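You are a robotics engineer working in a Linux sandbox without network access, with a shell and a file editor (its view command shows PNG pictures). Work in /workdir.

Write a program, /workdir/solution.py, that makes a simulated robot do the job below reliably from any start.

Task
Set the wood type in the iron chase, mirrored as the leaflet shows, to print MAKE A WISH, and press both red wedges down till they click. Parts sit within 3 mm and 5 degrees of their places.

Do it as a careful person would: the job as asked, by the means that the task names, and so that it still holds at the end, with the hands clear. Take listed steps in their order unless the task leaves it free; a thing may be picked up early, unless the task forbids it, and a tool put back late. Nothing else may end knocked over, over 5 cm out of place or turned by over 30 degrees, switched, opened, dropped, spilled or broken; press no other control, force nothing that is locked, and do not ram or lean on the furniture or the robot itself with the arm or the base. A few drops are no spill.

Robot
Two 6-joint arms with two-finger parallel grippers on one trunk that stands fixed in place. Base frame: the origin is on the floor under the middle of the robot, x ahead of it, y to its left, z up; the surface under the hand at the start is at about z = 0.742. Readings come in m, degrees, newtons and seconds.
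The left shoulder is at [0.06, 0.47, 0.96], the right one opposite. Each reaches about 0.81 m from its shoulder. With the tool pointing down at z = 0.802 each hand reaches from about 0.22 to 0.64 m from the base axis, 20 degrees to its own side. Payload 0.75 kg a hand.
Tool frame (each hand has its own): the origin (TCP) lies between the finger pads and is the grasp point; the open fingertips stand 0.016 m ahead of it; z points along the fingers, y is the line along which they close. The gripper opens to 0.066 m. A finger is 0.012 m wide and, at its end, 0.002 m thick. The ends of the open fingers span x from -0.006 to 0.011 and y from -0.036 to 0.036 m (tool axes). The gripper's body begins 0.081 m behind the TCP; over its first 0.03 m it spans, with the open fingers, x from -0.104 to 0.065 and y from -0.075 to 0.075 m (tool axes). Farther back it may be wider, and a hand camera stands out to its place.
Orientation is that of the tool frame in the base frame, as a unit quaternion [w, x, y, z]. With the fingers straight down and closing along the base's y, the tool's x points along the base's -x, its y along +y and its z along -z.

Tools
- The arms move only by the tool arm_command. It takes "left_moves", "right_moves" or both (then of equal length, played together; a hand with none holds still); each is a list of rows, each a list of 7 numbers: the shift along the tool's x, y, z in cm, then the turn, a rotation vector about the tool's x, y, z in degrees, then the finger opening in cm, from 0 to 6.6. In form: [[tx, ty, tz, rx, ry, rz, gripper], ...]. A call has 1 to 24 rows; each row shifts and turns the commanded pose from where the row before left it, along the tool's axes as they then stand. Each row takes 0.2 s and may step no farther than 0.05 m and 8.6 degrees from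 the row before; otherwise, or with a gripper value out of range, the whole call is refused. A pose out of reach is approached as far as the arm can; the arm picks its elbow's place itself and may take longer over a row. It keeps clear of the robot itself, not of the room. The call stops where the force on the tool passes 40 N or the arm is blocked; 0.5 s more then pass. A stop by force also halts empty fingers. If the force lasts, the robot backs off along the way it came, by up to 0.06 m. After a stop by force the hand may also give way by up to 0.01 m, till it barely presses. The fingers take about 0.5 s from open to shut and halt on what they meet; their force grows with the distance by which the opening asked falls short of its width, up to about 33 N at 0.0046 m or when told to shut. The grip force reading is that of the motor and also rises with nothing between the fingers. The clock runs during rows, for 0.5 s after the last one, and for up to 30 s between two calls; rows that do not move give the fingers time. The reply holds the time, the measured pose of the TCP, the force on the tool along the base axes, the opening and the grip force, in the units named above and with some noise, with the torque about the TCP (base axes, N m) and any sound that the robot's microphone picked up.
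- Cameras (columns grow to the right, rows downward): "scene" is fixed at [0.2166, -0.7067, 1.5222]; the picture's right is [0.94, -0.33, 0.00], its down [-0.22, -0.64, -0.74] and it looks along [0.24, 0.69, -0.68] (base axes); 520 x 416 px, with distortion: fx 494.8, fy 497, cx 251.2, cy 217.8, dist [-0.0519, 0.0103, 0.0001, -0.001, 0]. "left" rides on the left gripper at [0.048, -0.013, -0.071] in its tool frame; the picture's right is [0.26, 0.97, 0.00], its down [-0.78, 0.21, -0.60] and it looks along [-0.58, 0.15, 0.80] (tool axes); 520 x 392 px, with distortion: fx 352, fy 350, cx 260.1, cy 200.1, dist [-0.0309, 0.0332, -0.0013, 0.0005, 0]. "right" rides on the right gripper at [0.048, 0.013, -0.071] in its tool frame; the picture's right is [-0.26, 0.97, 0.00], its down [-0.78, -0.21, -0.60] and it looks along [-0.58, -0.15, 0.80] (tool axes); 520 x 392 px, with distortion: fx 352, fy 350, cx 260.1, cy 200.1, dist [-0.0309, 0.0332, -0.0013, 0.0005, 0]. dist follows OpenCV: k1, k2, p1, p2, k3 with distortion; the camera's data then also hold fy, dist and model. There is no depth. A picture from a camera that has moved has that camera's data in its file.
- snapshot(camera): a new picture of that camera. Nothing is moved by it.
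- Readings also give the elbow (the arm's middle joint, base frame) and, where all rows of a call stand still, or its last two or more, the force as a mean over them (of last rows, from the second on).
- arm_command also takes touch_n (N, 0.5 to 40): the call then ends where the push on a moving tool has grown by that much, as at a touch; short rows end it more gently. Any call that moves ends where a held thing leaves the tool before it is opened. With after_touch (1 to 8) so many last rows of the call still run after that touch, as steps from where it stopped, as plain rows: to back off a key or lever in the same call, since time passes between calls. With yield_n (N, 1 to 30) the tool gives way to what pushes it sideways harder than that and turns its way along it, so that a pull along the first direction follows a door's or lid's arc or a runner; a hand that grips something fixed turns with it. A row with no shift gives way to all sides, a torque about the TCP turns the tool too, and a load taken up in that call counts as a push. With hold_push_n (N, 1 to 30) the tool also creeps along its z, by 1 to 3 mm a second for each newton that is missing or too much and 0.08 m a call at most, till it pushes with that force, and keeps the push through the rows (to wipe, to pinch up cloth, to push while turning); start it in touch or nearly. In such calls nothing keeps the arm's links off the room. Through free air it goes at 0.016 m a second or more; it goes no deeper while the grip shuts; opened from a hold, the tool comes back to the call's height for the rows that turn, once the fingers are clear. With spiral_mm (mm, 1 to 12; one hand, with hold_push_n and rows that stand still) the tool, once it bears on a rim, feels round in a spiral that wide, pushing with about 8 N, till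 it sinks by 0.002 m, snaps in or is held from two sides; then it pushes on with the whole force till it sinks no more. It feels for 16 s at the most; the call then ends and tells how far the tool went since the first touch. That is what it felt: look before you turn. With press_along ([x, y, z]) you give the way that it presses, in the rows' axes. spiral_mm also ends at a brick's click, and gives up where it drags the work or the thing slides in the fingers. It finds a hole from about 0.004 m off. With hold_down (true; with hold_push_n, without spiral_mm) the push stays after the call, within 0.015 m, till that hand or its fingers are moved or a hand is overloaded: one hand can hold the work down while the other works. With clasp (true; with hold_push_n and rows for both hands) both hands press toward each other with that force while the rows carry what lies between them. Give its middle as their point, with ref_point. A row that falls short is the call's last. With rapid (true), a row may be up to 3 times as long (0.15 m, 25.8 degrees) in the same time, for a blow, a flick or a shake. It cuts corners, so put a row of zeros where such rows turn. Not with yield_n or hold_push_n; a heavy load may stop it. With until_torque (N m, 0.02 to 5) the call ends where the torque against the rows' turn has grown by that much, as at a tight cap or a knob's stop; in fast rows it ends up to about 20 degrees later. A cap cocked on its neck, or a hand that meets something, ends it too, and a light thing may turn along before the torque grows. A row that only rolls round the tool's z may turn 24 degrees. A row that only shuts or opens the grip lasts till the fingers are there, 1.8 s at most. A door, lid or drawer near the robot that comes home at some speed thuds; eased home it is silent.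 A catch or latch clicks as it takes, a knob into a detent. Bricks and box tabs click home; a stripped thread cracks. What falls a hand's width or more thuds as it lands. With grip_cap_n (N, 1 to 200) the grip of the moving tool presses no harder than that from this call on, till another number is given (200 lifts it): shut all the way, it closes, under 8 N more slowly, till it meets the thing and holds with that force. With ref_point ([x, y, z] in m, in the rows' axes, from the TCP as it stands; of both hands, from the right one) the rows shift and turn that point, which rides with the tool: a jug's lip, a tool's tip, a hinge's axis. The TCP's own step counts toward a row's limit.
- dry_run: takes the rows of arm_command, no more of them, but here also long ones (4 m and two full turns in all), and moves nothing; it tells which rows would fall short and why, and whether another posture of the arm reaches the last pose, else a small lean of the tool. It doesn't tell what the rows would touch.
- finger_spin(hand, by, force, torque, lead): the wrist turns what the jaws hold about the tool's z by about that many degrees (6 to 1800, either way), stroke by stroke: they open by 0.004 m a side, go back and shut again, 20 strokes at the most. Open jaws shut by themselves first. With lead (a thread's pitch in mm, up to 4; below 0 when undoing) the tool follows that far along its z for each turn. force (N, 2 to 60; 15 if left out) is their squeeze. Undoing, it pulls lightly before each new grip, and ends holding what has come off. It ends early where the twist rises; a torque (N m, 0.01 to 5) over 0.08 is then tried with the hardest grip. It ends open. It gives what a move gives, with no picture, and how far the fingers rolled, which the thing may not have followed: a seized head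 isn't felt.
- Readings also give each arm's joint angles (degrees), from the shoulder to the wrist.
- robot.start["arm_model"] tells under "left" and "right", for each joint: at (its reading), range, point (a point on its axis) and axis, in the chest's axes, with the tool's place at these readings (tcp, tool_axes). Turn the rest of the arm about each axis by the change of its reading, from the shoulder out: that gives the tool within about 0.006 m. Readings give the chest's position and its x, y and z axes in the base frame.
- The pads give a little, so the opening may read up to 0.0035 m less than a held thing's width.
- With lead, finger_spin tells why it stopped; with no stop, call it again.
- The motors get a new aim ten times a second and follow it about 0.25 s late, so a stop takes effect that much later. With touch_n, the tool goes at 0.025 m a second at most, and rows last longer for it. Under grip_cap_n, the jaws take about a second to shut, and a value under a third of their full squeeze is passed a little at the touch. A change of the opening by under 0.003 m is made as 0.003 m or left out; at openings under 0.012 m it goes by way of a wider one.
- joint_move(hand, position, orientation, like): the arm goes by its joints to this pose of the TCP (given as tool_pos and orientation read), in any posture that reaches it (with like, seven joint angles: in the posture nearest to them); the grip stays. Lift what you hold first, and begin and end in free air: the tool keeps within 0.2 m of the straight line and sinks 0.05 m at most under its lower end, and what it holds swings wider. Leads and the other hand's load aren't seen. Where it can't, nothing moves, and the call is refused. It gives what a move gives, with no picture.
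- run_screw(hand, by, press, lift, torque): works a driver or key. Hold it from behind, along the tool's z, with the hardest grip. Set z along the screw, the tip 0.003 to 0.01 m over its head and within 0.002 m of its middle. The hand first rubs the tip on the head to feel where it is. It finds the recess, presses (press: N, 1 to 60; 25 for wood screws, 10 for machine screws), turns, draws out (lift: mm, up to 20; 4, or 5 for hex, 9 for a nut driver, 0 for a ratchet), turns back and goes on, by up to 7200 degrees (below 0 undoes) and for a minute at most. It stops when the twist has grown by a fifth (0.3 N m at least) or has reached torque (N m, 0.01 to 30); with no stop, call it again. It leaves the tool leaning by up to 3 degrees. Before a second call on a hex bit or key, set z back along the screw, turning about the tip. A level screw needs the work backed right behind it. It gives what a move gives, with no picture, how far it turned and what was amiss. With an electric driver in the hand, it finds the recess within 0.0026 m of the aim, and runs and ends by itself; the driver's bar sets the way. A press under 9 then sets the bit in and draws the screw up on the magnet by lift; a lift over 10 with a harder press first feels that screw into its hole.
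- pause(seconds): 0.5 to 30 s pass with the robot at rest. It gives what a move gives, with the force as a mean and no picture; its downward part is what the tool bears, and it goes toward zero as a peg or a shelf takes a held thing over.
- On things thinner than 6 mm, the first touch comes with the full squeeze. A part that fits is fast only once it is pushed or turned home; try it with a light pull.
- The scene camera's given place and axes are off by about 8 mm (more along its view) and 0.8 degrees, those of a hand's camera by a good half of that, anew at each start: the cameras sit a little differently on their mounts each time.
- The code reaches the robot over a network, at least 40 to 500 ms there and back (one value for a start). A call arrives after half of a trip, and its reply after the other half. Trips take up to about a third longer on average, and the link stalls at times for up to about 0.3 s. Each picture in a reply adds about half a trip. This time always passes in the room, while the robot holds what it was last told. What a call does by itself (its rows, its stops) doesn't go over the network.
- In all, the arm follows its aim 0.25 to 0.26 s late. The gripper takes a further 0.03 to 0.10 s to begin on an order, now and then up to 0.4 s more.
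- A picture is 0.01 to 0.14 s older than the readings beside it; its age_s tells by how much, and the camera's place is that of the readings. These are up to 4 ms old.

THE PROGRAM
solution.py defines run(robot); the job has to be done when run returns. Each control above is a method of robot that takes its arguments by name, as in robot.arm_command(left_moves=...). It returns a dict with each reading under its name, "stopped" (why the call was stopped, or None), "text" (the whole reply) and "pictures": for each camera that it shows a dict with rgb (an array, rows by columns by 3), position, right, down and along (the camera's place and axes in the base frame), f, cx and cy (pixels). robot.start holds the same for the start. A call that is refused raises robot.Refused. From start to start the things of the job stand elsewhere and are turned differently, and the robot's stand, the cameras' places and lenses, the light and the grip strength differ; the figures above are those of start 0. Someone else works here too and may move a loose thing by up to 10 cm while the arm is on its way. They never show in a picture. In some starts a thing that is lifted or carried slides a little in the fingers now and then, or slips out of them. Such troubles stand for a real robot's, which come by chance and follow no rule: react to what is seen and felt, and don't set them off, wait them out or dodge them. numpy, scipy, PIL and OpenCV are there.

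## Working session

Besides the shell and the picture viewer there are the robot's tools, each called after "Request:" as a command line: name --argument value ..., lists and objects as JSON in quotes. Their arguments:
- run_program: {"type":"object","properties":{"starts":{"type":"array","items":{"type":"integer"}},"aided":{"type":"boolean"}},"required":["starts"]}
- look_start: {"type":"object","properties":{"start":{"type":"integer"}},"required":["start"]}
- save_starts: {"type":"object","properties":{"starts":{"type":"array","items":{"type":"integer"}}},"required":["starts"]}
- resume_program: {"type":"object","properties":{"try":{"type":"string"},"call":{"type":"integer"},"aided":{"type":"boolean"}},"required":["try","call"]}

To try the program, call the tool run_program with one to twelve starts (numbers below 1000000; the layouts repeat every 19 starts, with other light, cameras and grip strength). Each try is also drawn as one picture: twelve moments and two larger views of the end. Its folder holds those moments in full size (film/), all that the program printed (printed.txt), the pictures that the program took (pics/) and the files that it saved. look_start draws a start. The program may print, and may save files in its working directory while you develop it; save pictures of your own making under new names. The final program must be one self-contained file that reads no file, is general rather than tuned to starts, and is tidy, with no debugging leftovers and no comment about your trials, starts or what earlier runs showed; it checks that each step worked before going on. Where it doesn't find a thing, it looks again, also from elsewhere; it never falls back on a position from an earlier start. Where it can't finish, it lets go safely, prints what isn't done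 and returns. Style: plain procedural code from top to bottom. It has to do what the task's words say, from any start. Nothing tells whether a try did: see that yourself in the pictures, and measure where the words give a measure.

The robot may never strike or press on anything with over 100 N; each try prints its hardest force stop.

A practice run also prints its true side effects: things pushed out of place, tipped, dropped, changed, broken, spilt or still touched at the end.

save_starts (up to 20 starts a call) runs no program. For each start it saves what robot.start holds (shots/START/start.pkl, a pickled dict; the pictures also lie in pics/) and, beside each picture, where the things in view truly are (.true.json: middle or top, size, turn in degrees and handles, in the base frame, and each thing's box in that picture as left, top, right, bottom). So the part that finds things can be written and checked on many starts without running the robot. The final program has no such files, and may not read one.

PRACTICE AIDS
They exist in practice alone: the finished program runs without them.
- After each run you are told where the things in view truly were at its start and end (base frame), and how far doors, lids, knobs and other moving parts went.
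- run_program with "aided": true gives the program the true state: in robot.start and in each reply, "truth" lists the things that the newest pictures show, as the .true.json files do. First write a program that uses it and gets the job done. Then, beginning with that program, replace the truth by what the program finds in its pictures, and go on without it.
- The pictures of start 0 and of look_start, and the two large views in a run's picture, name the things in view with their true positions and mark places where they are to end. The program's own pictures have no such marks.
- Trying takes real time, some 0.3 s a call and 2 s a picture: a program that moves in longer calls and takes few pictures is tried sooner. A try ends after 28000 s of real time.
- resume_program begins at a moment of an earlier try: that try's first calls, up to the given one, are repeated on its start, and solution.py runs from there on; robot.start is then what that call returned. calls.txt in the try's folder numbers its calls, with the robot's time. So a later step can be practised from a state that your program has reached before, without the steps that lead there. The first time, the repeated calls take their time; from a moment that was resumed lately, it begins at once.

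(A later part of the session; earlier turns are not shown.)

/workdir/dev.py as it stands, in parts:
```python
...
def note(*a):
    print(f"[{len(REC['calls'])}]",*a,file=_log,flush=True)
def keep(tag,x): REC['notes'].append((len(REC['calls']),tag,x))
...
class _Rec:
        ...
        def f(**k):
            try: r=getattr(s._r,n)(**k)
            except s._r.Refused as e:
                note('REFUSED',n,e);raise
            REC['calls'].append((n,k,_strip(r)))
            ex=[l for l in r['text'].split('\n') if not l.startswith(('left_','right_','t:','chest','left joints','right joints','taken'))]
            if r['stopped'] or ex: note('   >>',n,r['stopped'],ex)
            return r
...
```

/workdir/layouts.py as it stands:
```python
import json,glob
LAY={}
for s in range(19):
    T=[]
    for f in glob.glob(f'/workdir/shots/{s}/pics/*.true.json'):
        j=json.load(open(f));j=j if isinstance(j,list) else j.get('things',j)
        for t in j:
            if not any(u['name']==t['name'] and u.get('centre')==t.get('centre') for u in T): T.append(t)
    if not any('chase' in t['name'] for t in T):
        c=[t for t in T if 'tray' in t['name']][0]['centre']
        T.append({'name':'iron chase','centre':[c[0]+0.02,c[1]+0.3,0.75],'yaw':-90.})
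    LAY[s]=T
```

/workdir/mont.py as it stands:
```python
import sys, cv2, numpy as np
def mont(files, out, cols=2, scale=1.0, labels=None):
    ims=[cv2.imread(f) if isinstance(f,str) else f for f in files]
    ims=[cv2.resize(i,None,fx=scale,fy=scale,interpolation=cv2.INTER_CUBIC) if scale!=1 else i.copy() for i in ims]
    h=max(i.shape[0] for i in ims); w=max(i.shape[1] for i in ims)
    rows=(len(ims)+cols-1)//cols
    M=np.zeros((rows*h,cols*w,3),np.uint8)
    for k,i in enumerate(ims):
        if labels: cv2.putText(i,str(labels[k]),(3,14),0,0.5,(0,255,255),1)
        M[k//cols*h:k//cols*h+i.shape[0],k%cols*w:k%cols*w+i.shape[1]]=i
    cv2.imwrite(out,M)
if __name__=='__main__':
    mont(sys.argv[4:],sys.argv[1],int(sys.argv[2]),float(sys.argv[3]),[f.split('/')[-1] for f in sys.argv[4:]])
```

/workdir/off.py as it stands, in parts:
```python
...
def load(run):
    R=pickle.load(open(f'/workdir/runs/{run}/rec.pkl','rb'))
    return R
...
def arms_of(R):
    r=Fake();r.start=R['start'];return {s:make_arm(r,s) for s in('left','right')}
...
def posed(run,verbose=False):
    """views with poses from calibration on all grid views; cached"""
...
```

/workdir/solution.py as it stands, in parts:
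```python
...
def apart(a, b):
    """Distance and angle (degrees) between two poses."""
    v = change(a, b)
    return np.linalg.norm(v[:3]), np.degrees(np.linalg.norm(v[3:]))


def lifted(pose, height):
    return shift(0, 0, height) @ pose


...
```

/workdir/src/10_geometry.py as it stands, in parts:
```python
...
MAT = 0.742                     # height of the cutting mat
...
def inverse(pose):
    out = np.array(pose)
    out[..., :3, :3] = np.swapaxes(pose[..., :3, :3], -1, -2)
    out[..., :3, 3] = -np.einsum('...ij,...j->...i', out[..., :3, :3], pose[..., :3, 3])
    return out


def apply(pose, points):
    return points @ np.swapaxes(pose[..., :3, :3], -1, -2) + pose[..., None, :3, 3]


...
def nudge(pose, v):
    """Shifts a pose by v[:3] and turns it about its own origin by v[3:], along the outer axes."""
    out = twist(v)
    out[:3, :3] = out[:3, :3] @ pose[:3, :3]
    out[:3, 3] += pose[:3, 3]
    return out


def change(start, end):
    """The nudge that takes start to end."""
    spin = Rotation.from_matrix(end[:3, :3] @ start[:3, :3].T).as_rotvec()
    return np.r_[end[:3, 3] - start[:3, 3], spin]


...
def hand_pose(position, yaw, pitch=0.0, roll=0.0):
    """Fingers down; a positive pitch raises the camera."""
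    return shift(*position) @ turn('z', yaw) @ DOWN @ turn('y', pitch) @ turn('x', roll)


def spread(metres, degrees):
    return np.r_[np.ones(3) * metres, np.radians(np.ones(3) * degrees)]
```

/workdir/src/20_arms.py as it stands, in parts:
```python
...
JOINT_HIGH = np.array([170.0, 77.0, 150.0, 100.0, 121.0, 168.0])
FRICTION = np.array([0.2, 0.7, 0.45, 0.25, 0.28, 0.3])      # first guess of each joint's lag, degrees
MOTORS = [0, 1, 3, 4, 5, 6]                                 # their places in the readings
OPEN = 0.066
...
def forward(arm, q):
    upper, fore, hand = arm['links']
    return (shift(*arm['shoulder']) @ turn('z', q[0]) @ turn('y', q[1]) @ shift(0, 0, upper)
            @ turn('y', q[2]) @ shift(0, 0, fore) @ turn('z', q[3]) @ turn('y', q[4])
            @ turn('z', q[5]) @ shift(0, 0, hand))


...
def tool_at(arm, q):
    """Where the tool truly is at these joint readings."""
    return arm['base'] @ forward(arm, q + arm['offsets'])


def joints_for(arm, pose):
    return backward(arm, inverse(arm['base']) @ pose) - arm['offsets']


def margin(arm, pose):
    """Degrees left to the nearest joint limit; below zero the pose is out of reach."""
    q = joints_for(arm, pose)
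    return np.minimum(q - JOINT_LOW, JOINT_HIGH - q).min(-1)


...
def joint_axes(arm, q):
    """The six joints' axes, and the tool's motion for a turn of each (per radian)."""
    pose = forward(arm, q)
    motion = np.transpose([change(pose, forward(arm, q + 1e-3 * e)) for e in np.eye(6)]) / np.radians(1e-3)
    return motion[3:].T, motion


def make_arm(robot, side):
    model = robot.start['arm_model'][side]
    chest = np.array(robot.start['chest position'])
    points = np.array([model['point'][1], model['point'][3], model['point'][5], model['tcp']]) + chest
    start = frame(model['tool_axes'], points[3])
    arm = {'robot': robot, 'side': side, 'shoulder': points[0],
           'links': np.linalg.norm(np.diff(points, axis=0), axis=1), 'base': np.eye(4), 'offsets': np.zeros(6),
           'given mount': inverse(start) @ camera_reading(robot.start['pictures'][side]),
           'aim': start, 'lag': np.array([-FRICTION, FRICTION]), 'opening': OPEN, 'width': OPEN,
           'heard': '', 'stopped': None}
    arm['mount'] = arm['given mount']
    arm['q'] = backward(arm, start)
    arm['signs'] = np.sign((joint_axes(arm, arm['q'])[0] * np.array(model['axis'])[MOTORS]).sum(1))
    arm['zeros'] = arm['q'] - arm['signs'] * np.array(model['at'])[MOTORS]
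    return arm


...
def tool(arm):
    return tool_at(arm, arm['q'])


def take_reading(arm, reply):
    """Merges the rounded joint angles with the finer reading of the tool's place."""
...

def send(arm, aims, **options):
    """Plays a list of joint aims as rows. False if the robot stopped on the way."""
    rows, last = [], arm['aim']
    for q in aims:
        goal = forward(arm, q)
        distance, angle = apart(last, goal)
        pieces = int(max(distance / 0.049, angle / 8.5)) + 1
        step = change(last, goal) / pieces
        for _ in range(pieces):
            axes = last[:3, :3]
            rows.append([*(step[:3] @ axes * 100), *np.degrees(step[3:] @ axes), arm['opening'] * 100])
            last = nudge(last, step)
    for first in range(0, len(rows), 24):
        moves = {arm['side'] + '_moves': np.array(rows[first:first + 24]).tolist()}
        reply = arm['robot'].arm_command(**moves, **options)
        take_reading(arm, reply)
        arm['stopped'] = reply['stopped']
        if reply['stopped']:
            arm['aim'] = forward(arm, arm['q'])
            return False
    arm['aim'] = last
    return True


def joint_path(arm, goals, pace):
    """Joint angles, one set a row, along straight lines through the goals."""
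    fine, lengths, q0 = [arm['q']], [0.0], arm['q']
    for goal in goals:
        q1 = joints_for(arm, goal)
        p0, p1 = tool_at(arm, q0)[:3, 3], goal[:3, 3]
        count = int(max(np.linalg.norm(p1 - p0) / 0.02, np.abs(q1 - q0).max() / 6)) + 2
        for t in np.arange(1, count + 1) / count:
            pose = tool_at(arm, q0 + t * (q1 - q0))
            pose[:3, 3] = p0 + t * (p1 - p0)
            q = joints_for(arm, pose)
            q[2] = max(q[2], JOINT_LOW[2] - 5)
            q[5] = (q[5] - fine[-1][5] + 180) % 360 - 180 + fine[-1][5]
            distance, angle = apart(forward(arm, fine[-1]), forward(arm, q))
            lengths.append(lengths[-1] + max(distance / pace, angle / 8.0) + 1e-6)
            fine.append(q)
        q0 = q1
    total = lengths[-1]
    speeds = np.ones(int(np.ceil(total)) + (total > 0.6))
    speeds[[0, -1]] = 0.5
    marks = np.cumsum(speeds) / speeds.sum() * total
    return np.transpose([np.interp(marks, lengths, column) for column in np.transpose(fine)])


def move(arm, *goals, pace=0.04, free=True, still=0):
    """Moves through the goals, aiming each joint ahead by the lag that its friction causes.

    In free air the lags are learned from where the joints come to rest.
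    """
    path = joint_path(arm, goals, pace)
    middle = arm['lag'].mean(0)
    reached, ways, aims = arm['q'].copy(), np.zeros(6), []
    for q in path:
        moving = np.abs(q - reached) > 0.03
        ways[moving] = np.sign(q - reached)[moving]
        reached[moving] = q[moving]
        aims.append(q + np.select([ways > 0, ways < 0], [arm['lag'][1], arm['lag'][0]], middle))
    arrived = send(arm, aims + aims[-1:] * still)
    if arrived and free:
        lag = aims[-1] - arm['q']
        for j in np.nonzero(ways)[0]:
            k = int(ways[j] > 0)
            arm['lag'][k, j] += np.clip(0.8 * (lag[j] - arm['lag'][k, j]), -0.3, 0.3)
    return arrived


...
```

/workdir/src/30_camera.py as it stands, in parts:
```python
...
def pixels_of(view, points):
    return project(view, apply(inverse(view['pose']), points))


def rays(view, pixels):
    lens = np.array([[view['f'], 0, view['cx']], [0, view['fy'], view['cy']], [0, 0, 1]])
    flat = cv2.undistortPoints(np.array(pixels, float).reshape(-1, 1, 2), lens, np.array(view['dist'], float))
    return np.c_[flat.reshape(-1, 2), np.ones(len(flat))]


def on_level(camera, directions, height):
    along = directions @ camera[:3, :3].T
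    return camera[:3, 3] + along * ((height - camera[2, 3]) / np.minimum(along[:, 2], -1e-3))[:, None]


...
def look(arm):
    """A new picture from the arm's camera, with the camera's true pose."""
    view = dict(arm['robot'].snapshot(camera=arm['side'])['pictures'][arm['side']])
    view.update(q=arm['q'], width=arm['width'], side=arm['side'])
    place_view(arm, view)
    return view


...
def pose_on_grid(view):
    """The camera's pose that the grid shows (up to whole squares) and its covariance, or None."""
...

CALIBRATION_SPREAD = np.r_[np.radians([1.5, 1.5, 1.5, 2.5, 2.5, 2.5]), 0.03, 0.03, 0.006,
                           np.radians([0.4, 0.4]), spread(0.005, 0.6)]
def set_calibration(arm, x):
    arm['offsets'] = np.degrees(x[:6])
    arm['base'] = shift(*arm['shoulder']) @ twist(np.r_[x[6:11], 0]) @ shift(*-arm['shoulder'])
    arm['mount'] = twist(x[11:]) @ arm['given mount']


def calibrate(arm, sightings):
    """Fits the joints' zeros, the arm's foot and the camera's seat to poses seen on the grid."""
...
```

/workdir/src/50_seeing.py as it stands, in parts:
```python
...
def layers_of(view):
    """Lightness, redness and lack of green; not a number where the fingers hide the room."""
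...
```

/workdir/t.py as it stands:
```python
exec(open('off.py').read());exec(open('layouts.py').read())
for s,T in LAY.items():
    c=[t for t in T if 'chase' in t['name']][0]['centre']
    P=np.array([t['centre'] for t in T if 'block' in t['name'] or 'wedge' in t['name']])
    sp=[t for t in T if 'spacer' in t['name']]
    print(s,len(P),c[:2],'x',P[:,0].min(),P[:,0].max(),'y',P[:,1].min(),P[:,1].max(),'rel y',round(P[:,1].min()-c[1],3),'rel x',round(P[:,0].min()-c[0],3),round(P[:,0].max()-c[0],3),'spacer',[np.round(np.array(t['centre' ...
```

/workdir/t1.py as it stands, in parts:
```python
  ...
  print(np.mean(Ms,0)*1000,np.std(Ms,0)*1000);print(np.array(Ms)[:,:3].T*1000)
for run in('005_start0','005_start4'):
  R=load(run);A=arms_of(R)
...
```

```bash
cd /workdir && python3 - <<'E'
s=open('layouts.py').read()
s=s.replace("""        c=[t for t in T if 'tray' in t['name']][0]['centre']
        T.append({'name':'iron chase','centre':[c[0]+0.02,c[1]+0.3,0.75],'yaw':-90.})""","""        c=[t for t in T if 'excl' in t['name']][0]['centre']
        T.append({'name':'iron chase','centre':[round(c[0]-0.045,3),round(c[1]+0.269,3),0.75],'yaw':-90.})""")
open('layouts.py','w').write(s)
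E
python3 t.py | sed 's/array//'
```

```text
0 14 [0.474, 0.185] x 0.297 0.519 y -0.315 0.009 rel y -0.5 rel x -0.177 0.045 spacer [([-0.01, -0.49,  0.75])]
1 14 [0.474, 0.185] x 0.302 0.519 y -0.305 0.104 rel y -0.49 rel x -0.172 0.045 spacer [([-0.09, -0.43,  0.76])]
2 14 [0.474, 0.285] x 0.315 0.519 y -0.204 0.109 rel y -0.489 rel x -0.159 0.045 spacer [([-0.02, -0.24,  0.76])]
3 14 [0.474, 0.135] x 0.315 0.519 y -0.357 -0.029 rel y -0.492 rel x -0.159 0.045 spacer [([ 0.  , -0.22,  0.76])]
4 14 [0.524, 0.285] x 0.346 0.569 y -0.197 0.109 rel y -0.482 rel x -0.178 0.045 spacer [([-0.05, -0.45,  0.76])]
5 14 [0.524, 0.185] x 0.359 0.569 y -0.312 0.015 rel y -0.497 rel x -0.165 0.045 spacer [([-0.17, -0.27,  0.75])]
6 14 [0.424, 0.235] x 0.25 0.469 y -0.259 0.059 rel y -0.494 rel x -0.174 0.045 spacer [([-0.09, -0.39,  0.76])]
7 14 [0.474, 0.185] x 0.317 0.519 y -0.313 0.095 rel y -0.498 rel x -0.157 0.045 spacer [([-0.11, -0.35,  0.76])]
8 14 [0.474, 0.285] x 0.316 0.519 y -0.212 0.109 rel y -0.497 rel x -0.158 0.045 spacer [([-0.08, -0.37,  0.76])]
9 14 [0.474, 0.235] x 0.293 0.519 y -0.25 0.112 rel y -0.485 rel x -0.181 0.045 spacer [([-0.18, -0.27,  0.75])]
10 14 [0.474, 0.185] x 0.306 0.519 y -0.309 0.035 rel y -0.494 rel x -0.168 0.045 spacer [([-0.09, -0.38,  0.76])]
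11 14 [0.474, 0.285] x 0.313 0.519 y -0.206 0.183 rel y -0.491 rel x -0.161 0.045 spacer [([-0.1 , -0.31,  0.76])]
12 14 [0.474, 0.235] x 0.299 0.519 y -0.256 0.136 rel y -0.491 rel x -0.175 0.045 spacer [([-0.16, -0.24,  0.75])]
13 14 [0.524, 0.285] x 0.352 0.569 y -0.21 0.12 rel y -0.495 rel x -0.172 0.045 spacer [([-0.15, -0.22,  0.75])]
14 14 [0.474, 0.235] x 0.292 0.519 y -0.257 0.059 rel y -0.492 rel x -0.182 0.045 spacer [([-0.09, -0.24,  0.76])]
15 14 [0.474, 0.185] x 0.298 0.519 y -0.314 0.009 rel y -0.499 rel x -0.176 0.045 spacer [([-0.18, -0.41,  0.75])]
16 14 [0.474, 0.285] x 0.299 0.519 y -0.21 0.188 rel y -0.495 rel x -0.175 0.045 spacer [([-0.07, -0.25,  0.76])]
17 14 [0.474, 0.285] x 0.306 0.519 y -0.21 0.119 rel y -0.495 rel x -0.168 0.045 spacer [([-0.02, -0.24,  0.76])]
18 14 [0.474, 0.135] x 0.295 0.519 y -0.312 0.043 rel y -0.447 rel x -0.179 0.045 spacer [([-0.08, -0.21,  0.76])]
```

```bash
cd /workdir && cat > tour.py <<'E'
exec(open('off.py').read())
V,A,T=posed('005_start0');A=arms_of(load('005_start0'))
rng=np.random.default_rng(0)
side=sys.argv[1];a=A[side];k={'left':1,'right':-1}[side]
v0=[v for v in V if v['side']==side][0];L=layers_of(v0);free=np.isfinite(L[...,0])
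px=np.array([(x,y) for x in range(8,520,12) for y in range(8,392,12) if free[y,x]],float);ray=rays(v0,px);ra=rays(v0,px+[1,0]);rb=rays(v0,px+[0,1])
CH=[(0.474,0.185),(0.524,0.285),(0.424,0.235),(0.474,0.135),(0.524,0.185),(0.474,0.285)]
def ismat(p,c):
    x,y=p[:,0]-c[0],p[:,1]-c[1]
    m=(x>-0.205)&(x<0.27)&(y>-0.47)&(y<0.45)
    m&=~((abs(x)<0.07)&(abs(y)<0.107));m&=~((abs(x+0.02)<0.118)&(abs(y+0.3)<0.178))
    m&=~((y>0.19)&(x>-0.2)&(x<0.1));m&=~(np.hypot(x-0.24,y+0.37)<0.13);m&=~(np.hypot(x-0.19,y-0.25)<0.09)
    return m
def jac(q,f):
    set_calibration(a,np.zeros(17));P=f(q);J=[]
    for e in np.eye(17):
        set_calibration(a,e*1e-5);J.append(change(P,f(q))/1e-5)
    set_calibration(a,np.zeros(17));return np.array(J).T
G=np.array([(x,y,0.77) for x in np.arange(0.23,0.601,0.02) for y in (np.arange(-0.41,0.04,0.02) if k<0 else np.arange(-0.06,0.38,0.02))])
C=[]
while len(C)<900:
    p=(round(rng.uniform(0.26,0.56),2),round(rng.uniform(-0.38,0.08) if k<0 else rng.uniform(0,0.36),2),round(rng.uniform(0.87,1.02),2))
    yaw,pi,ro=int(rng.integers(-18,18)*10),int(rng.integers(-2,9)*5),int(rng.integers(-3,4)*5)
    H=hand_pose(p,yaw,pi,ro)
    if margin(a,H)<10: continue
    q=joints_for(a,H);cam=H@a['mount'];S=on_level(cam,ray,MAT);J=jac(q,lambda q:tool_at(a,q)@a['mount']);infos=[]
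    pix=np.maximum(np.abs(on_level(cam,ra,MAT)-S),np.abs(on_level(cam,rb,MAT)-S))[:,:2]
    D=np.stack([(on_level(nudge(cam,e*1e-5),ray,MAT)-S)[:,:2]/1e-5/pix for e in np.eye(6)],-1)
    for c in CH:
        m=ismat(S,c)&(np.linalg.norm(S-cam[:3,3],axis=1)<0.36)
        if m.sum()<110: infos.append(np.zeros((17,17)));continue
        d=D[m].reshape(-1,6);cov=np.linalg.inv(d.T@d*0.3)+np.diag(spread(0.0002,0.04)**2);infos.append(J.T@np.linalg.inv(cov)@J)
    vv=dict(v0,pose=cam);u=pixels_of(vv,G);d=np.linalg.norm(G-cam[:3,3],axis=1);st=(cam[2,3]-0.77)/d
    ok=cv2.erode(free.astype(np.uint8),np.ones((35,35)),borderValue=0)[np.clip(u[:,1],0,391).astype(int),np.clip(u[:,0],0,519).astype(int)]>0
    ok&=(apply(inverse(cam),G)[:,2]>0.1)&(st>0.78)&(d<0.38)
    C.append((p,yaw,pi,ro,q,np.array(infos),ok))
test=[hand_pose((x,y*k,0.78),yaw*k,pi) for x,y in((0.33,0.0),(0.47,0.2),(0.4,0.3)) for yaw in(90,0,-90) for pi in(-20,20)]
Jt=np.concatenate([jac(joints_for(a,H),lambda q:tool_at(a,q))[:3] for H in test if margin(a,H)>0]);M=Jt.T@Jt/len(Jt)
P0=np.diag(1/(CALIBRATION_SPREAD*1.3)**2)
def score(S):
    I=P0+sum(C[i][5] for i in S);err=np.sqrt(np.einsum('ij,kji->k',M,np.linalg.inv(I)))*1000
    cov=sum(C[i][6].astype(int) for i in S)
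    return np.sqrt((err**2).mean())+3*(cov<1).mean()+1*(cov<2).mean()+0.3*(cov<3).mean(),err,cov
S=[];N=int(sys.argv[2])
for n in range(N): S.append(min(range(len(C)),key=lambda i:score(S+[i])[0]))
for r in range(2):
    for n in range(N): S[n]=min(range(len(C)),key=lambda i:score(S[:n]+[i]+S[n+1:])[0]+10*(i in S[:n]+S[n+1:]))
s,err,cov=score(S);print(side,err,[(cov<i).mean().round(2) for i in(1,2,3)])
S.sort(key=lambda i:C[i][4][5])
for i in S: print(C[i][:4],C[i][4].round(0),(np.abs(C[i][5]).sum((1,2))>0).sum())
E
(python3 tour.py left 11 > /tmp/l.txt &  python3 tour.py right 13 > /tmp/r.txt; wait); cat /tmp/l.txt /tmp/r.txt
```

```text
left [0.24 0.26 0.25 0.24 0.25 0.24] [np.float64(0.0), np.float64(0.04), np.float64(0.33)]
((0.53, 0.07, 0.98), 120, 40, 5) [ -37.   40.   61.  -15.   40. -151.] 4
((0.55, 0.29, 0.87), 120, -10, 5) [ -24.   54.   50.   10.   81. -146.] 6
((0.38, 0.02, 0.97), 90, 25, -15) [ -45.   47.   47.  -29.   80. -128.] 6
((0.46, 0.03, 0.96), 50, 40, 10) [-35.  57.  36. -41.  81. -84.] 6
((0.32, 0.02, 0.99), 10, 25, 10) [-50.  47.  43. -27.  93. -63.] 5
((0.42, 0.13, 0.97), 20, 35, 5) [-32.  52.  40. -31. 104. -57.] 6
((0.42, 0.34, 0.97), 40, 40, 15) [ -1.  28.  84. -37.  90. -39.] 6
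((0.55, 0.17, 0.94), -10, -10, 5) [-31.  51.  43.  -1.  76. -20.] 6
((0.42, 0.31, 0.98), -170, 40, 0) [-38.   5. 111.  44.  44. 105.] 6
((0.39, 0.32, 0.99), -170, 30, 10) [-40.   6. 104.  34.  62. 113.] 6
((0.47, 0.0, 0.94), 170, 35, 10) [-59.  61.  31.  34.  75. 123.] 6
right [0.27 0.39 0.35 0.27 0.35 0.38] [np.float64(0.0), np.float64(0.03), np.float64(0.28)]
((0.52, -0.03, 0.94), -160, 35, 5) [  47.   49.   52.  -15.   46. -148.] 6
((0.42, -0.04, 0.95), 160, 40, 10) [ 62.  43.  63. -43.  63. -85.] 6
((0.35, -0.11, 0.96), 140, 35, -10) [ 64.  45.  55. -31.  99. -73.] 6
((0.3, -0.36, 0.99), 100, 25, 0) [ 41.   2. 106. -21.  85. -55.] 0
((0.37, -0.18, 0.88), 90, -10, 5) [ 41.  26.  96.   6.  48. -52.] 5
((0.27, -0.08, 0.93), 120, 35, -5) [ 71.  49.  53. -23. 105. -48.] 6
((0.4, -0.36, 0.98), 30, 25, 0) [ 20.  29.  74.  -4. 102. -10.] 0
((0.51, -0.14, 0.92), 30, -10, -5) [35. 48. 52.  4. 70.  3.] 3
((0.46, -0.32, 0.99), -30, 30, -10) [ 9. 35. 64. 27. 98. 41.] 0
((0.35, -0.27, 0.97), -20, 30, 5) [25. 28. 79. 17. 98. 42.] 2
((0.32, -0.02, 0.91), -30, 40, -5) [46. 50. 59. 41. 80. 67.] 6
((0.31, -0.15, 0.92), -90, 35, 15) [ 35.  22. 101.  45.  59.  95.] 6
((0.52, -0.06, 0.91), -90, 25, 0) [ 35.  60.  35.  21.  72. 121.] 6
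```

```bash
cd /workdir && python3 - <<'E'
s=open('src/20_arms.py').read()
s=s.replace("""FRICTION = np.array([0.2, 0.7, 0.45, 0.25, 0.28, 0.3])      # first guess of each joint's lag, degrees
""","""# A joint rests short of its aim by a constant, by gravity's share and by friction (degrees; learned on the way).
LAG = np.array([[0, 0, 0.15], [0, 2.0, 0.75], [0, 1.0, 0.3], [0, 0, 0.12], [0, 0, 0.18], [0, 0, 0.12]])
LAG_SPREAD = np.array([0.1, 0.7, 0.1])
LAG_NOISE = 0.13
""")
s=s.replace("""'aim': start, 'lag': np.array([-FRICTION, FRICTION]), 'opening': OPEN, 'width': OPEN,""","""'aim': None, 'lag': LAG.copy(), 'lag doubt': np.tile(np.diag(LAG_SPREAD ** 2), (6, 1, 1)),
           'opening': OPEN, 'width': OPEN,""")
a=s.index("def send(");b=s.index("def joint_path")
s=s[:a]+'''def lag_terms(arm, q, ways):
    return np.c_[np.ones(6), joint_axes(arm, q)[1][2], ways]


def aim_for(arm, q, ways=np.zeros(6)):
    return q + (lag_terms(arm, q, ways) * arm['lag']).sum(1)


def learn_lag(arm, aim, ways):
    terms = lag_terms(arm, arm['q'], ways)
    for j in np.nonzero(ways)[0]:
        doubt = arm['lag doubt'][j] + np.diag([0.025, 0, 0.005]) ** 2
        gain = doubt @ terms[j] / (terms[j] @ doubt @ terms[j] + LAG_NOISE ** 2)
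        arm['lag'][j] += gain * np.clip(aim[j] - arm['q'][j] - terms[j] @ arm['lag'][j], -0.4, 0.4)
        arm['lag doubt'][j] = doubt - np.outer(gain, terms[j] @ doubt)


def renew_aim(arm):
    """Rows are relative, so after a stop the robot is first given a pose that is known."""
    aim = forward(arm, aim_for(arm, arm['q']))
    orientation = np.roll(Rotation.from_matrix(aim[:3, :3]).as_quat(), 1)
    take_reading(arm, arm['robot'].joint_move(hand=arm['side'], position=aim[:3, 3].tolist(),
                                              orientation=orientation.tolist()))
    arm['aim'] = aim


def send(arm, aims, **options):
    """Plays a list of joint aims as rows. False if the robot stopped on the way."""
    if arm['aim'] is None:
        renew_aim(arm)
    rows, last = [], arm['aim']
    for q in aims:
        goal = forward(arm, q)
        distance, angle = apart(last, goal)
        pieces = int(max(distance / 0.049, angle / 8.5)) + 1
        step = change(last, goal) / pieces
        for _ in range(pieces):
            axes = last[:3, :3]
            rows.append([*(step[:3] @ axes * 100), *np.degrees(step[3:] @ axes), arm['opening'] * 100])
            last = nudge(last, step)
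    for first in range(0, len(rows), 24):
        moves = {arm['side'] + '_moves': np.array(rows[first:first + 24]).tolist()}
        reply = arm['robot'].arm_command(**moves, **options)
        take_reading(arm, reply)
        arm['stopped'] = reply['stopped']
        if reply['stopped']:
            arm['aim'] = None
            return False
    arm['aim'] = last
    return True


'''+s[b:]
a=s.index("def move(")
s=s[:a]+'''def move(arm, *goals, pace=0.04, free=True, still=1):
    """Moves through the goals, aiming each joint ahead by its lag, which is learned in free air."""
    reached, ways, aims = arm['q'].copy(), np.zeros(6), []
    for q in joint_path(arm, goals, pace):
        moving = np.abs(q - reached) > 0.04
        ways[moving] = np.sign(q - reached)[moving]
        reached[moving] = q[moving]
        aims.append(aim_for(arm, q, ways))
    start = arm['q']
    arrived = send(arm, aims + aims[-1:] * still)
    if arrived and free:
        keep('lag', (arm['side'], start, reached, ways, aims[-1], arm['q']))
        learn_lag(arm, aims[-1], ways * (np.abs(arm['q'] - start) > 0.3))
    return arrived


def settle(arm, goal, tolerance, tries=4):
    """Corrects until the tool is within the tolerance of the goal."""
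    for attempt in range(tries + 1):
        distance, angle = apart(tool(arm), goal)
        if distance < tolerance and angle < 0.7:
            return True
        if attempt == tries or not move(arm, goal):
            return False


def set_opening(arm, opening, rows=2, **options):
    arm['opening'] = opening
    return send(arm, [aim_for(arm, arm['q'])] * rows, **options)
'''
open('src/20_arms.py','w').write(s)
s=open('src/30_camera.py').read()
s=s.replace("np.radians([1.5, 1.5, 1.5, 2.5, 2.5, 2.5]), 0.03, 0.03, 0.006","np.radians([1.5, 1.5, 1.5, 3.5, 3.5, 3.5]), 0.03, 0.03, 0.006")
s=s.replace("""    view.update(q=arm['q'], width=arm['width'], side=arm['side'])
""","""    view.update(q=arm['q'], width=arm['width'], side=arm['side'])
    keep('view', {k: x for k, x in view.items() if k != 'rgb'})
""")
open('src/30_camera.py','w').write(s)
E
cat > exp3.py <<'E'
TOURS={'left':[((0.42,0.13,0.97),20,35,5),((0.32,0.02,0.99),10,25,10),((0.46,0.03,0.96),50,40,10),((0.38,0.02,0.97),90,25,-15),((0.53,0.07,0.98),120,40,5),
 ((0.55,0.29,0.87),120,-10,5),((0.42,0.34,0.97),40,40,15),((0.55,0.17,0.94),-10,-10,5),((0.42,0.31,0.98),-170,40,0),((0.47,0.0,0.94),170,35,10),((0.32,0.15,0.9),-90,30,0)],
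 'right':[((0.32,-0.02,0.91),-30,40,-5),((0.52,-0.06,0.91),-90,25,0),((0.31,-0.15,0.92),-90,35,15),((0.35,-0.27,0.97),-20,30,5),((0.46,-0.32,0.99),-30,30,-10),((0.51,-0.14,0.92),30,-10,-5),
 ((0.37,-0.18,0.88),90,-10,5),((0.27,-0.08,0.93),120,35,-5),((0.35,-0.11,0.96),140,35,-10),((0.42,-0.04,0.95),160,40,10),((0.52,-0.03,0.94),-160,35,5),((0.3,-0.36,0.99),100,25,0),((0.4,-0.36,0.98),30,25,0)]}
def run(robot):
    arms={s:make_arm(robot,s) for s in('left','right')}
    sg={'left':1,'right':-1}
    def park(a): move(a,hand_pose((0.30,0.40*sg[a['side']],0.95),0))
    park(arms['right'])
    for s,a in arms.items():
        S=[]
        for p,y,pi,ro in TOURS[s]:
            goal=hand_pose(p,y,pi,ro)
            if margin(a,goal)<0: note('skip',p);continue
            move(a,goal);e=change(goal,tool(a));v=look(a);o=pose_on_grid(v)
            if o is None: note('nogrid');continue
            d=change(v['pose'],o[0]);S.append((v['q'],o[0],np.linalg.inv(np.linalg.cholesky(o[1]))));r=calibrate(a,S)
            note(s,'err',e[:3]*1000,'innov',d[:3]*1000,np.degrees(d[3:]),r[-1].round(1))
        note(a['offsets'],change(a['given mount'],a['mount'])[:3]*1000,a['lag'].T)
        rng=np.random.default_rng(1)
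        for i in range(6):
            while 1:
                goal=hand_pose((rng.uniform(0.3,0.55),rng.uniform(0,0.35)*sg[s],0.85),rng.uniform(-120,120),rng.uniform(-20,25))
                if margin(a,goal)>3: break
            out=[]
            for j in range(3): move(a,goal);out.append(change(goal,tool(a))[:3]*1000)
            goal=lifted(goal,-0.012);move(a,goal,pace=0.006);out.append(change(goal,tool(a))[:3]*1000)
            note('servo',*out)
        park(a)
E
cat > build.sh <<'E'
#!/bin/bash
cd /workdir; cat src/*.py $1 dev.py > solution.py; python3 -m py_compile solution.py && echo built
E
chmod +x build.sh; ./build.sh exp3.py
```

```text
built
```

Request:
run_program --starts '[0,5,9,12,15,16]' --aided true

```text
start 0: the program ran to its end; ended at 162 s after 99 calls; force stops 0; side effects: none; picture: runs/007_start0/film.png
truly, at the start (base frame, m): letter m block middle [0.508, -0.158, 0.764], turned -17.0 degrees; letter a block middle [0.454, 0.009, 0.764], turned 91.0 degrees; letter k block middle [0.379, -0.254, 0.764], turned -69.0 degrees; letter e block middle [0.403, -0.122, 0.764], turned -15.0 degrees; blank spacer block middle [0.46, -0.306, 0.753], turned 98.0 degrees; letter a block middle [0.519, -0.208, 0.764], turned -85.0 degrees; star block middle [0.321, -0.051, 0.754], turned 21.0 degrees; letter w block middle [0.454, -0.115, 0.764], turned -95.0 degrees; letter i block middle [0.297, -0.271, 0.754], turned -146.0 degrees; letter s block middle [0.519, -0.022, 0.764], turned -91.0 degrees; letter h block middle [0.389, 0.009, 0.764], turned -90.0 degrees; exclamation mark block middle [0.519, -0.084, 0.764], turned 92.0 degrees; red wedge middle [0.324, -0.106, 0.75], turned 74.0 degrees; red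 wedge middle [0.503, -0.315, 0.75], turned -90.0 degrees; iron chase middle [0.474, 0.185, 0.75], turned -90.0 degrees; type tray middle [0.454, -0.115, 0.75], turned -90.0 degrees
truly, at the end (base frame, m): letter a block middle [0.417, -0.042, 0.764], turned 87.0 degrees; letter k block middle [0.379, -0.254, 0.764], turned -69.0 degrees; blank spacer block middle [0.46, -0.306, 0.753], turned 98.0 degrees; letter w block middle [0.454, -0.115, 0.764], turned -95.0 degrees; letter i block middle [0.297, -0.271, 0.754], turned -146.0 degrees; letter s block middle [0.519, -0.022, 0.764], turned -91.0 degrees; letter h block middle [0.389, 0.009, 0.764], turned -90.0 degrees; exclamation mark block middle [0.519, -0.084, 0.764], turned 92.0 degrees; red wedge middle [0.503, -0.315, 0.75], turned -90.0 degrees; folded blue t-shirt middle [0.419, 0.47, 0.773], turned -89.0 degrees; folded blue t-shirt middle [0.429, 0.474, 0.752], turned -91.0 degrees; purple album page middle [0.524, -0.455, 0.756], turned -90.0 degrees; iron chase middle [0.474, 0.185, 0.75], turned -90.0 degrees; blue album page middle [0.612, -0.455, 0.756], turned -90.0 degrees; type tray middle [0.454, -0.115, 0.75], turned -90.0 degrees; yellow napkin middle [0.662, 0.433, 0.766], its own corners [[0.688, 0.53, 0.768], [0.655, 0.428, 0.742], [0.716, 0.334, 0.742], [0.728, 0.499, 0.742]], 29% lying open

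start 5: the program ran to its end; ended at 158 s after 101 calls; force stops 0; side effects: none; picture: runs/007_start5/film.png
truly, at the start (base frame, m): letter m block middle [0.569, -0.146, 0.764], turned -85.0 degrees; letter a block middle [0.504, 0.009, 0.764], turned 91.0 degrees; letter k block middle [0.488, -0.105, 0.764], turned -127.0 degrees; letter e block middle [0.36, -0.246, 0.754], turned -83.0 degrees; blank spacer block middle [0.359, -0.084, 0.753], turned -20.0 degrees; letter a block middle [0.569, -0.208, 0.764], turned -85.0 degrees; star block middle [0.498, -0.312, 0.754], turned -14.0 degrees; letter w block middle [0.374, -0.146, 0.754], turned 131.0 degrees; letter i block middle [0.43, -0.053, 0.764], turned 72.0 degrees; letter s block middle [0.569, -0.022, 0.764], turned -91.0 degrees; letter h block middle [0.374, 0.015, 0.754], turned 27.0 degrees; exclamation mark block middle [0.569, -0.084, 0.764], turned 92.0 degrees; red wedge middle [0.451, -0.162, 0.76], turned 85.0 degrees; red wedge middle [0.515, -0.19, 0.76], turned -58.0 degrees; purple album page middle [0.574, -0.455, 0.756], turned -90.0 degrees; blue album page middle [0.662, -0.455, 0.756], turned -90.0 degrees
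truly, at the end (base frame, m): letter m block middle [0.569, -0.146, 0.764], turned -85.0 degrees; letter a block middle [0.504, 0.009, 0.764], turned 91.0 degrees; letter k block middle [0.488, -0.105, 0.764], turned -127.0 degrees; letter e block middle [0.36, -0.246, 0.754], turned -83.0 degrees; blank spacer block middle [0.359, -0.084, 0.753], turned -20.0 degrees; letter a block middle [0.569, -0.208, 0.764], turned -85.0 degrees; star block middle [0.498, -0.312, 0.754], turned -14.0 degrees; letter w block middle [0.374, -0.146, 0.754], turned 131.0 degrees; letter i block middle [0.43, -0.053, 0.764], turned 72.0 degrees; letter s block middle [0.569, -0.022, 0.764], turned -91.0 degrees; letter h block middle [0.374, 0.015, 0.754], turned 27.0 degrees; exclamation mark block middle [0.569, -0.084, 0.764], turned 92.0 degrees; red wedge middle [0.451, -0.162, 0.76], turned 85.0 degrees; red wedge middle [0.515, -0.19, 0.76], turned -58.0 degrees; folded blue t-shirt middle [0.469, 0.47, 0.773], turned -89.0 degrees; purple album page middle [0.574, -0.455, 0.756], turned -90.0 degrees

start 9: the program ran to its end; ended at 161 s after 99 calls; force stops 0; side effects: none; picture: runs/007_start9/film.png
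truly, at the start (base frame, m): letter m block middle [0.519, -0.096, 0.764], turned -85.0 degrees; letter a block middle [0.454, 0.059, 0.764], turned 91.0 degrees; letter k block middle [0.293, -0.147, 0.754], turned -169.0 degrees; letter e block middle [0.375, -0.041, 0.764], turned 71.0 degrees; blank spacer block middle [0.297, -0.037, 0.753], turned 56.0 degrees; letter a block middle [0.519, -0.158, 0.764], turned -85.0 degrees; star block middle [0.389, -0.127, 0.764], turned -86.0 degrees; letter w block middle [0.463, -0.051, 0.764], turned -82.0 degrees; letter i block middle [0.454, -0.127, 0.764], turned -95.0 degrees; letter s block middle [0.519, 0.028, 0.764], turned -91.0 degrees; letter h block middle [0.337, 0.112, 0.754], turned 128.0 degrees; exclamation mark block middle [0.519, -0.034, 0.764], turned 92.0 degrees; red wedge middle [0.463, -0.168, 0.76], turned 151.0 degrees; red wedge middle [0.401, -0.25, 0.75], turned -111.0 degrees; iron chase middle [0.474, 0.235, 0.75], turned -90.0 degrees; type tray middle [0.454, -0.065, 0.75], turned -90.0 degrees
truly, at the end (base frame, m): letter m block middle [0.519, -0.096, 0.764], turned -85.0 degrees; letter a block middle [0.454, 0.059, 0.764], turned 91.0 degrees; letter e block middle [0.375, -0.041, 0.764], turned 71.0 degrees; blank spacer block middle [0.297, -0.037, 0.753], turned 56.0 degrees; letter a block middle [0.519, -0.158, 0.764], turned -85.0 degrees; star block middle [0.389, -0.127, 0.764], turned -86.0 degrees; letter w block middle [0.463, -0.051, 0.764], turned -82.0 degrees; letter i block middle [0.454, -0.127, 0.764], turned -95.0 degrees; letter s block middle [0.519, 0.028, 0.764], turned -91.0 degrees; letter h block middle [0.337, 0.112, 0.754], turned 128.0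 degrees; exclamation mark block middle [0.519, -0.034, 0.764], turned 92.0 degrees; red wedge middle [0.463, -0.168, 0.76], turned 151.0 degrees; red wedge middle [0.401, -0.25, 0.75], turned -111.0 degrees; folded blue t-shirt middle [0.419, 0.52, 0.773], turned -89.0 degrees; folded blue t-shirt middle [0.429, 0.524, 0.752], turned -91.0 degrees; purple album page middle [0.524, -0.405, 0.756], turned -90.0 degrees

start 12: the program ran to its end; ended at 166 s after 101 calls; force stops 0; side effects: none; picture: runs/007_start12/film.png
truly, at the start (base frame, m): letter m block middle [0.519, -0.096, 0.764], turned -85.0 degrees; letter a block middle [0.454, 0.059, 0.764], turned 91.0 degrees; letter k block middle [0.341, -0.256, 0.754], turned -172.0 degrees; letter e block middle [0.383, -0.063, 0.764], turned -79.0 degrees; blank spacer block middle [0.313, -0.001, 0.753], turned -119.0 degrees; letter a block middle [0.519, -0.158, 0.764], turned -85.0 degrees; star block middle [0.453, -0.177, 0.764], turned 111.0 degrees; letter w block middle [0.464, -0.034, 0.764], turned -122.0 degrees; letter i block middle [0.299, -0.088, 0.754], turned 45.0 degrees; letter s block middle [0.519, 0.028, 0.764], turned -91.0 degrees; letter h block middle [0.341, 0.136, 0.754], turned 173.0 degrees; exclamation mark block middle [0.519, -0.034, 0.764], turned 92.0 degrees; red wedge middle [0.39, -0.203, 0.76], turned 69.0 degrees; red wedge middle [0.326, -0.154, 0.75], turned -130.0 degrees; type tray middle [0.454, -0.065, 0.75], turned -90.0 degrees; iron chase middle [0.474, 0.235, 0.75], turned -90.0 degrees
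truly, at the end (base frame, m): letter m block middle [0.519, -0.096, 0.764], turned -85.0 degrees; letter a block middle [0.454, 0.059, 0.764], turned 91.0 degrees; letter k block middle [0.341, -0.256, 0.754], turned -172.0 degrees; letter e block middle [0.383, -0.063, 0.764], turned -79.0 degrees; blank spacer block middle [0.313, -0.001, 0.753], turned -119.0 degrees; letter a block middle [0.519, -0.158, 0.764], turned -85.0 degrees; star block middle [0.453, -0.177, 0.764], turned 111.0 degrees; letter w block middle [0.464, -0.034, 0.764], turned -122.0 degrees; letter i block middle [0.299, -0.088, 0.754], turned 45.0 degrees; letter s block middle [0.519, 0.028, 0.764], turned -91.0 degrees; letter h block middle [0.341, 0.136, 0.754], turned 173.0 degrees; exclamation mark block middle [0.519, -0.034, 0.764], turned 92.0 degrees; red wedge middle [0.39, -0.203, 0.76], turned 69.0 degrees; red wedge middle [0.326, -0.154, 0.75], turned -130.0 degrees; purple album page middle [0.524, -0.405, 0.756], turned -90.0 degrees; iron chase middle [0.474, 0.235, 0.75], turned -90.0 degrees

start 15: the program ran to its end; ended at 179 s after 99 calls; force stops 0; side effects: none; picture: runs/007_start15/film.png
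truly, at the start (base frame, m): letter m block middle [0.519, -0.146, 0.764], turned -85.0 degrees; letter a block middle [0.454, 0.009, 0.764], turned 91.0 degrees; letter k block middle [0.492, -0.314, 0.754], turned 86.0 degrees; letter e block middle [0.428, -0.051, 0.764], turned 177.0 degrees; blank spacer block middle [0.298, -0.222, 0.753], turned 138.0 degrees; letter a block middle [0.519, -0.208, 0.764], turned -85.0 degrees; star block middle [0.405, -0.119, 0.764], turned -89.0 degrees; letter w block middle [0.438, -0.306, 0.754], turned -60.0 degrees; letter i block middle [0.467, -0.211, 0.764], turned 27.0 degrees; letter s block middle [0.519, -0.022, 0.764], turned -91.0 degrees; letter h block middle [0.389, 0.009, 0.764], turned -90.0 degrees; exclamation mark block middle [0.519, -0.084, 0.764], turned 92.0 degrees; red wedge middle [0.312, -0.152, 0.75], turned 155.0 degrees; red wedge middle [0.321, -0.074, 0.75], turned -47.0 degrees; type tray middle [0.454, -0.115, 0.75], turned -90.0 degrees; iron chase middle [0.474, 0.185, 0.75], turned -90.0 degrees
truly, at the end (base frame, m): letter m block middle [0.519, -0.146, 0.764], turned -85.0 degrees; letter a block middle [0.454, 0.009, 0.764], turned 91.0 degrees; letter k block middle [0.492, -0.314, 0.754], turned 86.0 degrees; letter e block middle [0.428, -0.051, 0.764], turned 177.0 degrees; blank spacer block middle [0.298, -0.222, 0.753], turned 138.0 degrees; letter a block middle [0.519, -0.208, 0.764], turned -85.0 degrees; star block middle [0.405, -0.119, 0.764], turned -89.0 degrees; letter w block middle [0.438, -0.306, 0.754], turned -60.0 degrees; letter i block middle [0.467, -0.211, 0.764], turned 27.0 degrees; letter h block middle [0.389, 0.009, 0.764], turned -90.0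 degrees; exclamation mark block middle [0.519, -0.084, 0.764], turned 92.0 degrees; red wedge middle [0.321, -0.074, 0.75], turned -47.0 degrees; folded blue t-shirt middle [0.419, 0.47, 0.773], turned -89.0 degrees; folded blue t-shirt middle [0.429, 0.475, 0.752], turned -91.0 degrees; purple album page middle [0.524, -0.455, 0.756], turned -90.0 degrees; iron chase middle [0.474, 0.185, 0.75], turned -90.0 degrees

start 16: the program ran to its end; ended at 170 s after 97 calls; force stops 0; side effects: none; picture: runs/007_start16/film.png
truly, at the start (base frame, m): letter m block middle [0.519, -0.046, 0.764], turned -85.0 degrees; letter a block middle [0.454, 0.109, 0.764], turned 91.0 degrees; letter k block middle [0.32, -0.148, 0.754], turned 51.0 degrees; letter e block middle [0.326, -0.031, 0.754], turned -162.0 degrees; blank spacer block middle [0.409, 0.034, 0.763], turned 104.0 degrees; letter a block middle [0.519, -0.108, 0.764], turned -85.0 degrees; star block middle [0.457, -0.21, 0.754], turned -73.0 degrees; letter w block middle [0.299, 0.033, 0.754], turned 50.0 degrees; letter i block middle [0.329, -0.2, 0.754], turned -136.0 degrees; letter s block middle [0.519, 0.078, 0.764], turned -91.0 degrees; letter h block middle [0.353, 0.188, 0.754], turned 117.0 degrees; exclamation mark block middle [0.519, 0.016, 0.764], turned 92.0 degrees; red wedge middle [0.398, -0.024, 0.76], turned 90.0 degrees; red wedge middle [0.412, -0.15, 0.76], turned -95.0 degrees; type tray middle [0.454, -0.015, 0.75], turned -90.0 degrees; iron chase middle [0.474, 0.285, 0.75], turned -90.0 degrees
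truly, at the end (base frame, m): letter m block middle [0.519, -0.046, 0.764], turned -85.0 degrees; letter a block middle [0.454, 0.109, 0.764], turned 91.0 degrees; letter e block middle [0.326, -0.031, 0.754], turned -162.0 degrees; blank spacer block middle [0.409, 0.034, 0.763], turned 104.0 degrees; letter a block middle [0.519, -0.108, 0.764], turned -85.0 degrees; star block middle [0.457, -0.21, 0.754], turned -73.0 degrees; letter w block middle [0.299, 0.033, 0.754], turned 50.0 degrees; letter s block middle [0.519, 0.078, 0.764], turned -91.0 degrees; letter h block middle [0.353, 0.188, 0.754], turned 117.0 degrees; exclamation mark block middle [0.519, 0.016, 0.764], turned 92.0 degrees; red wedge middle [0.398, -0.024, 0.76], turned 90.0 degrees; iron chase middle [0.474, 0.285, 0.75], turned -90.0 degrees; purple album page middle [0.524, -0.355, 0.756], turned -90.0 degrees; folded blue t-shirt middle [0.419, 0.57, 0.773], turned -89.0 degrees; folded blue t-shirt middle [0.429, 0.574, 0.752], turned -91.0 degrees; album back cover middle [0.552, -0.55, 0.767], turned -90.0 degrees
```

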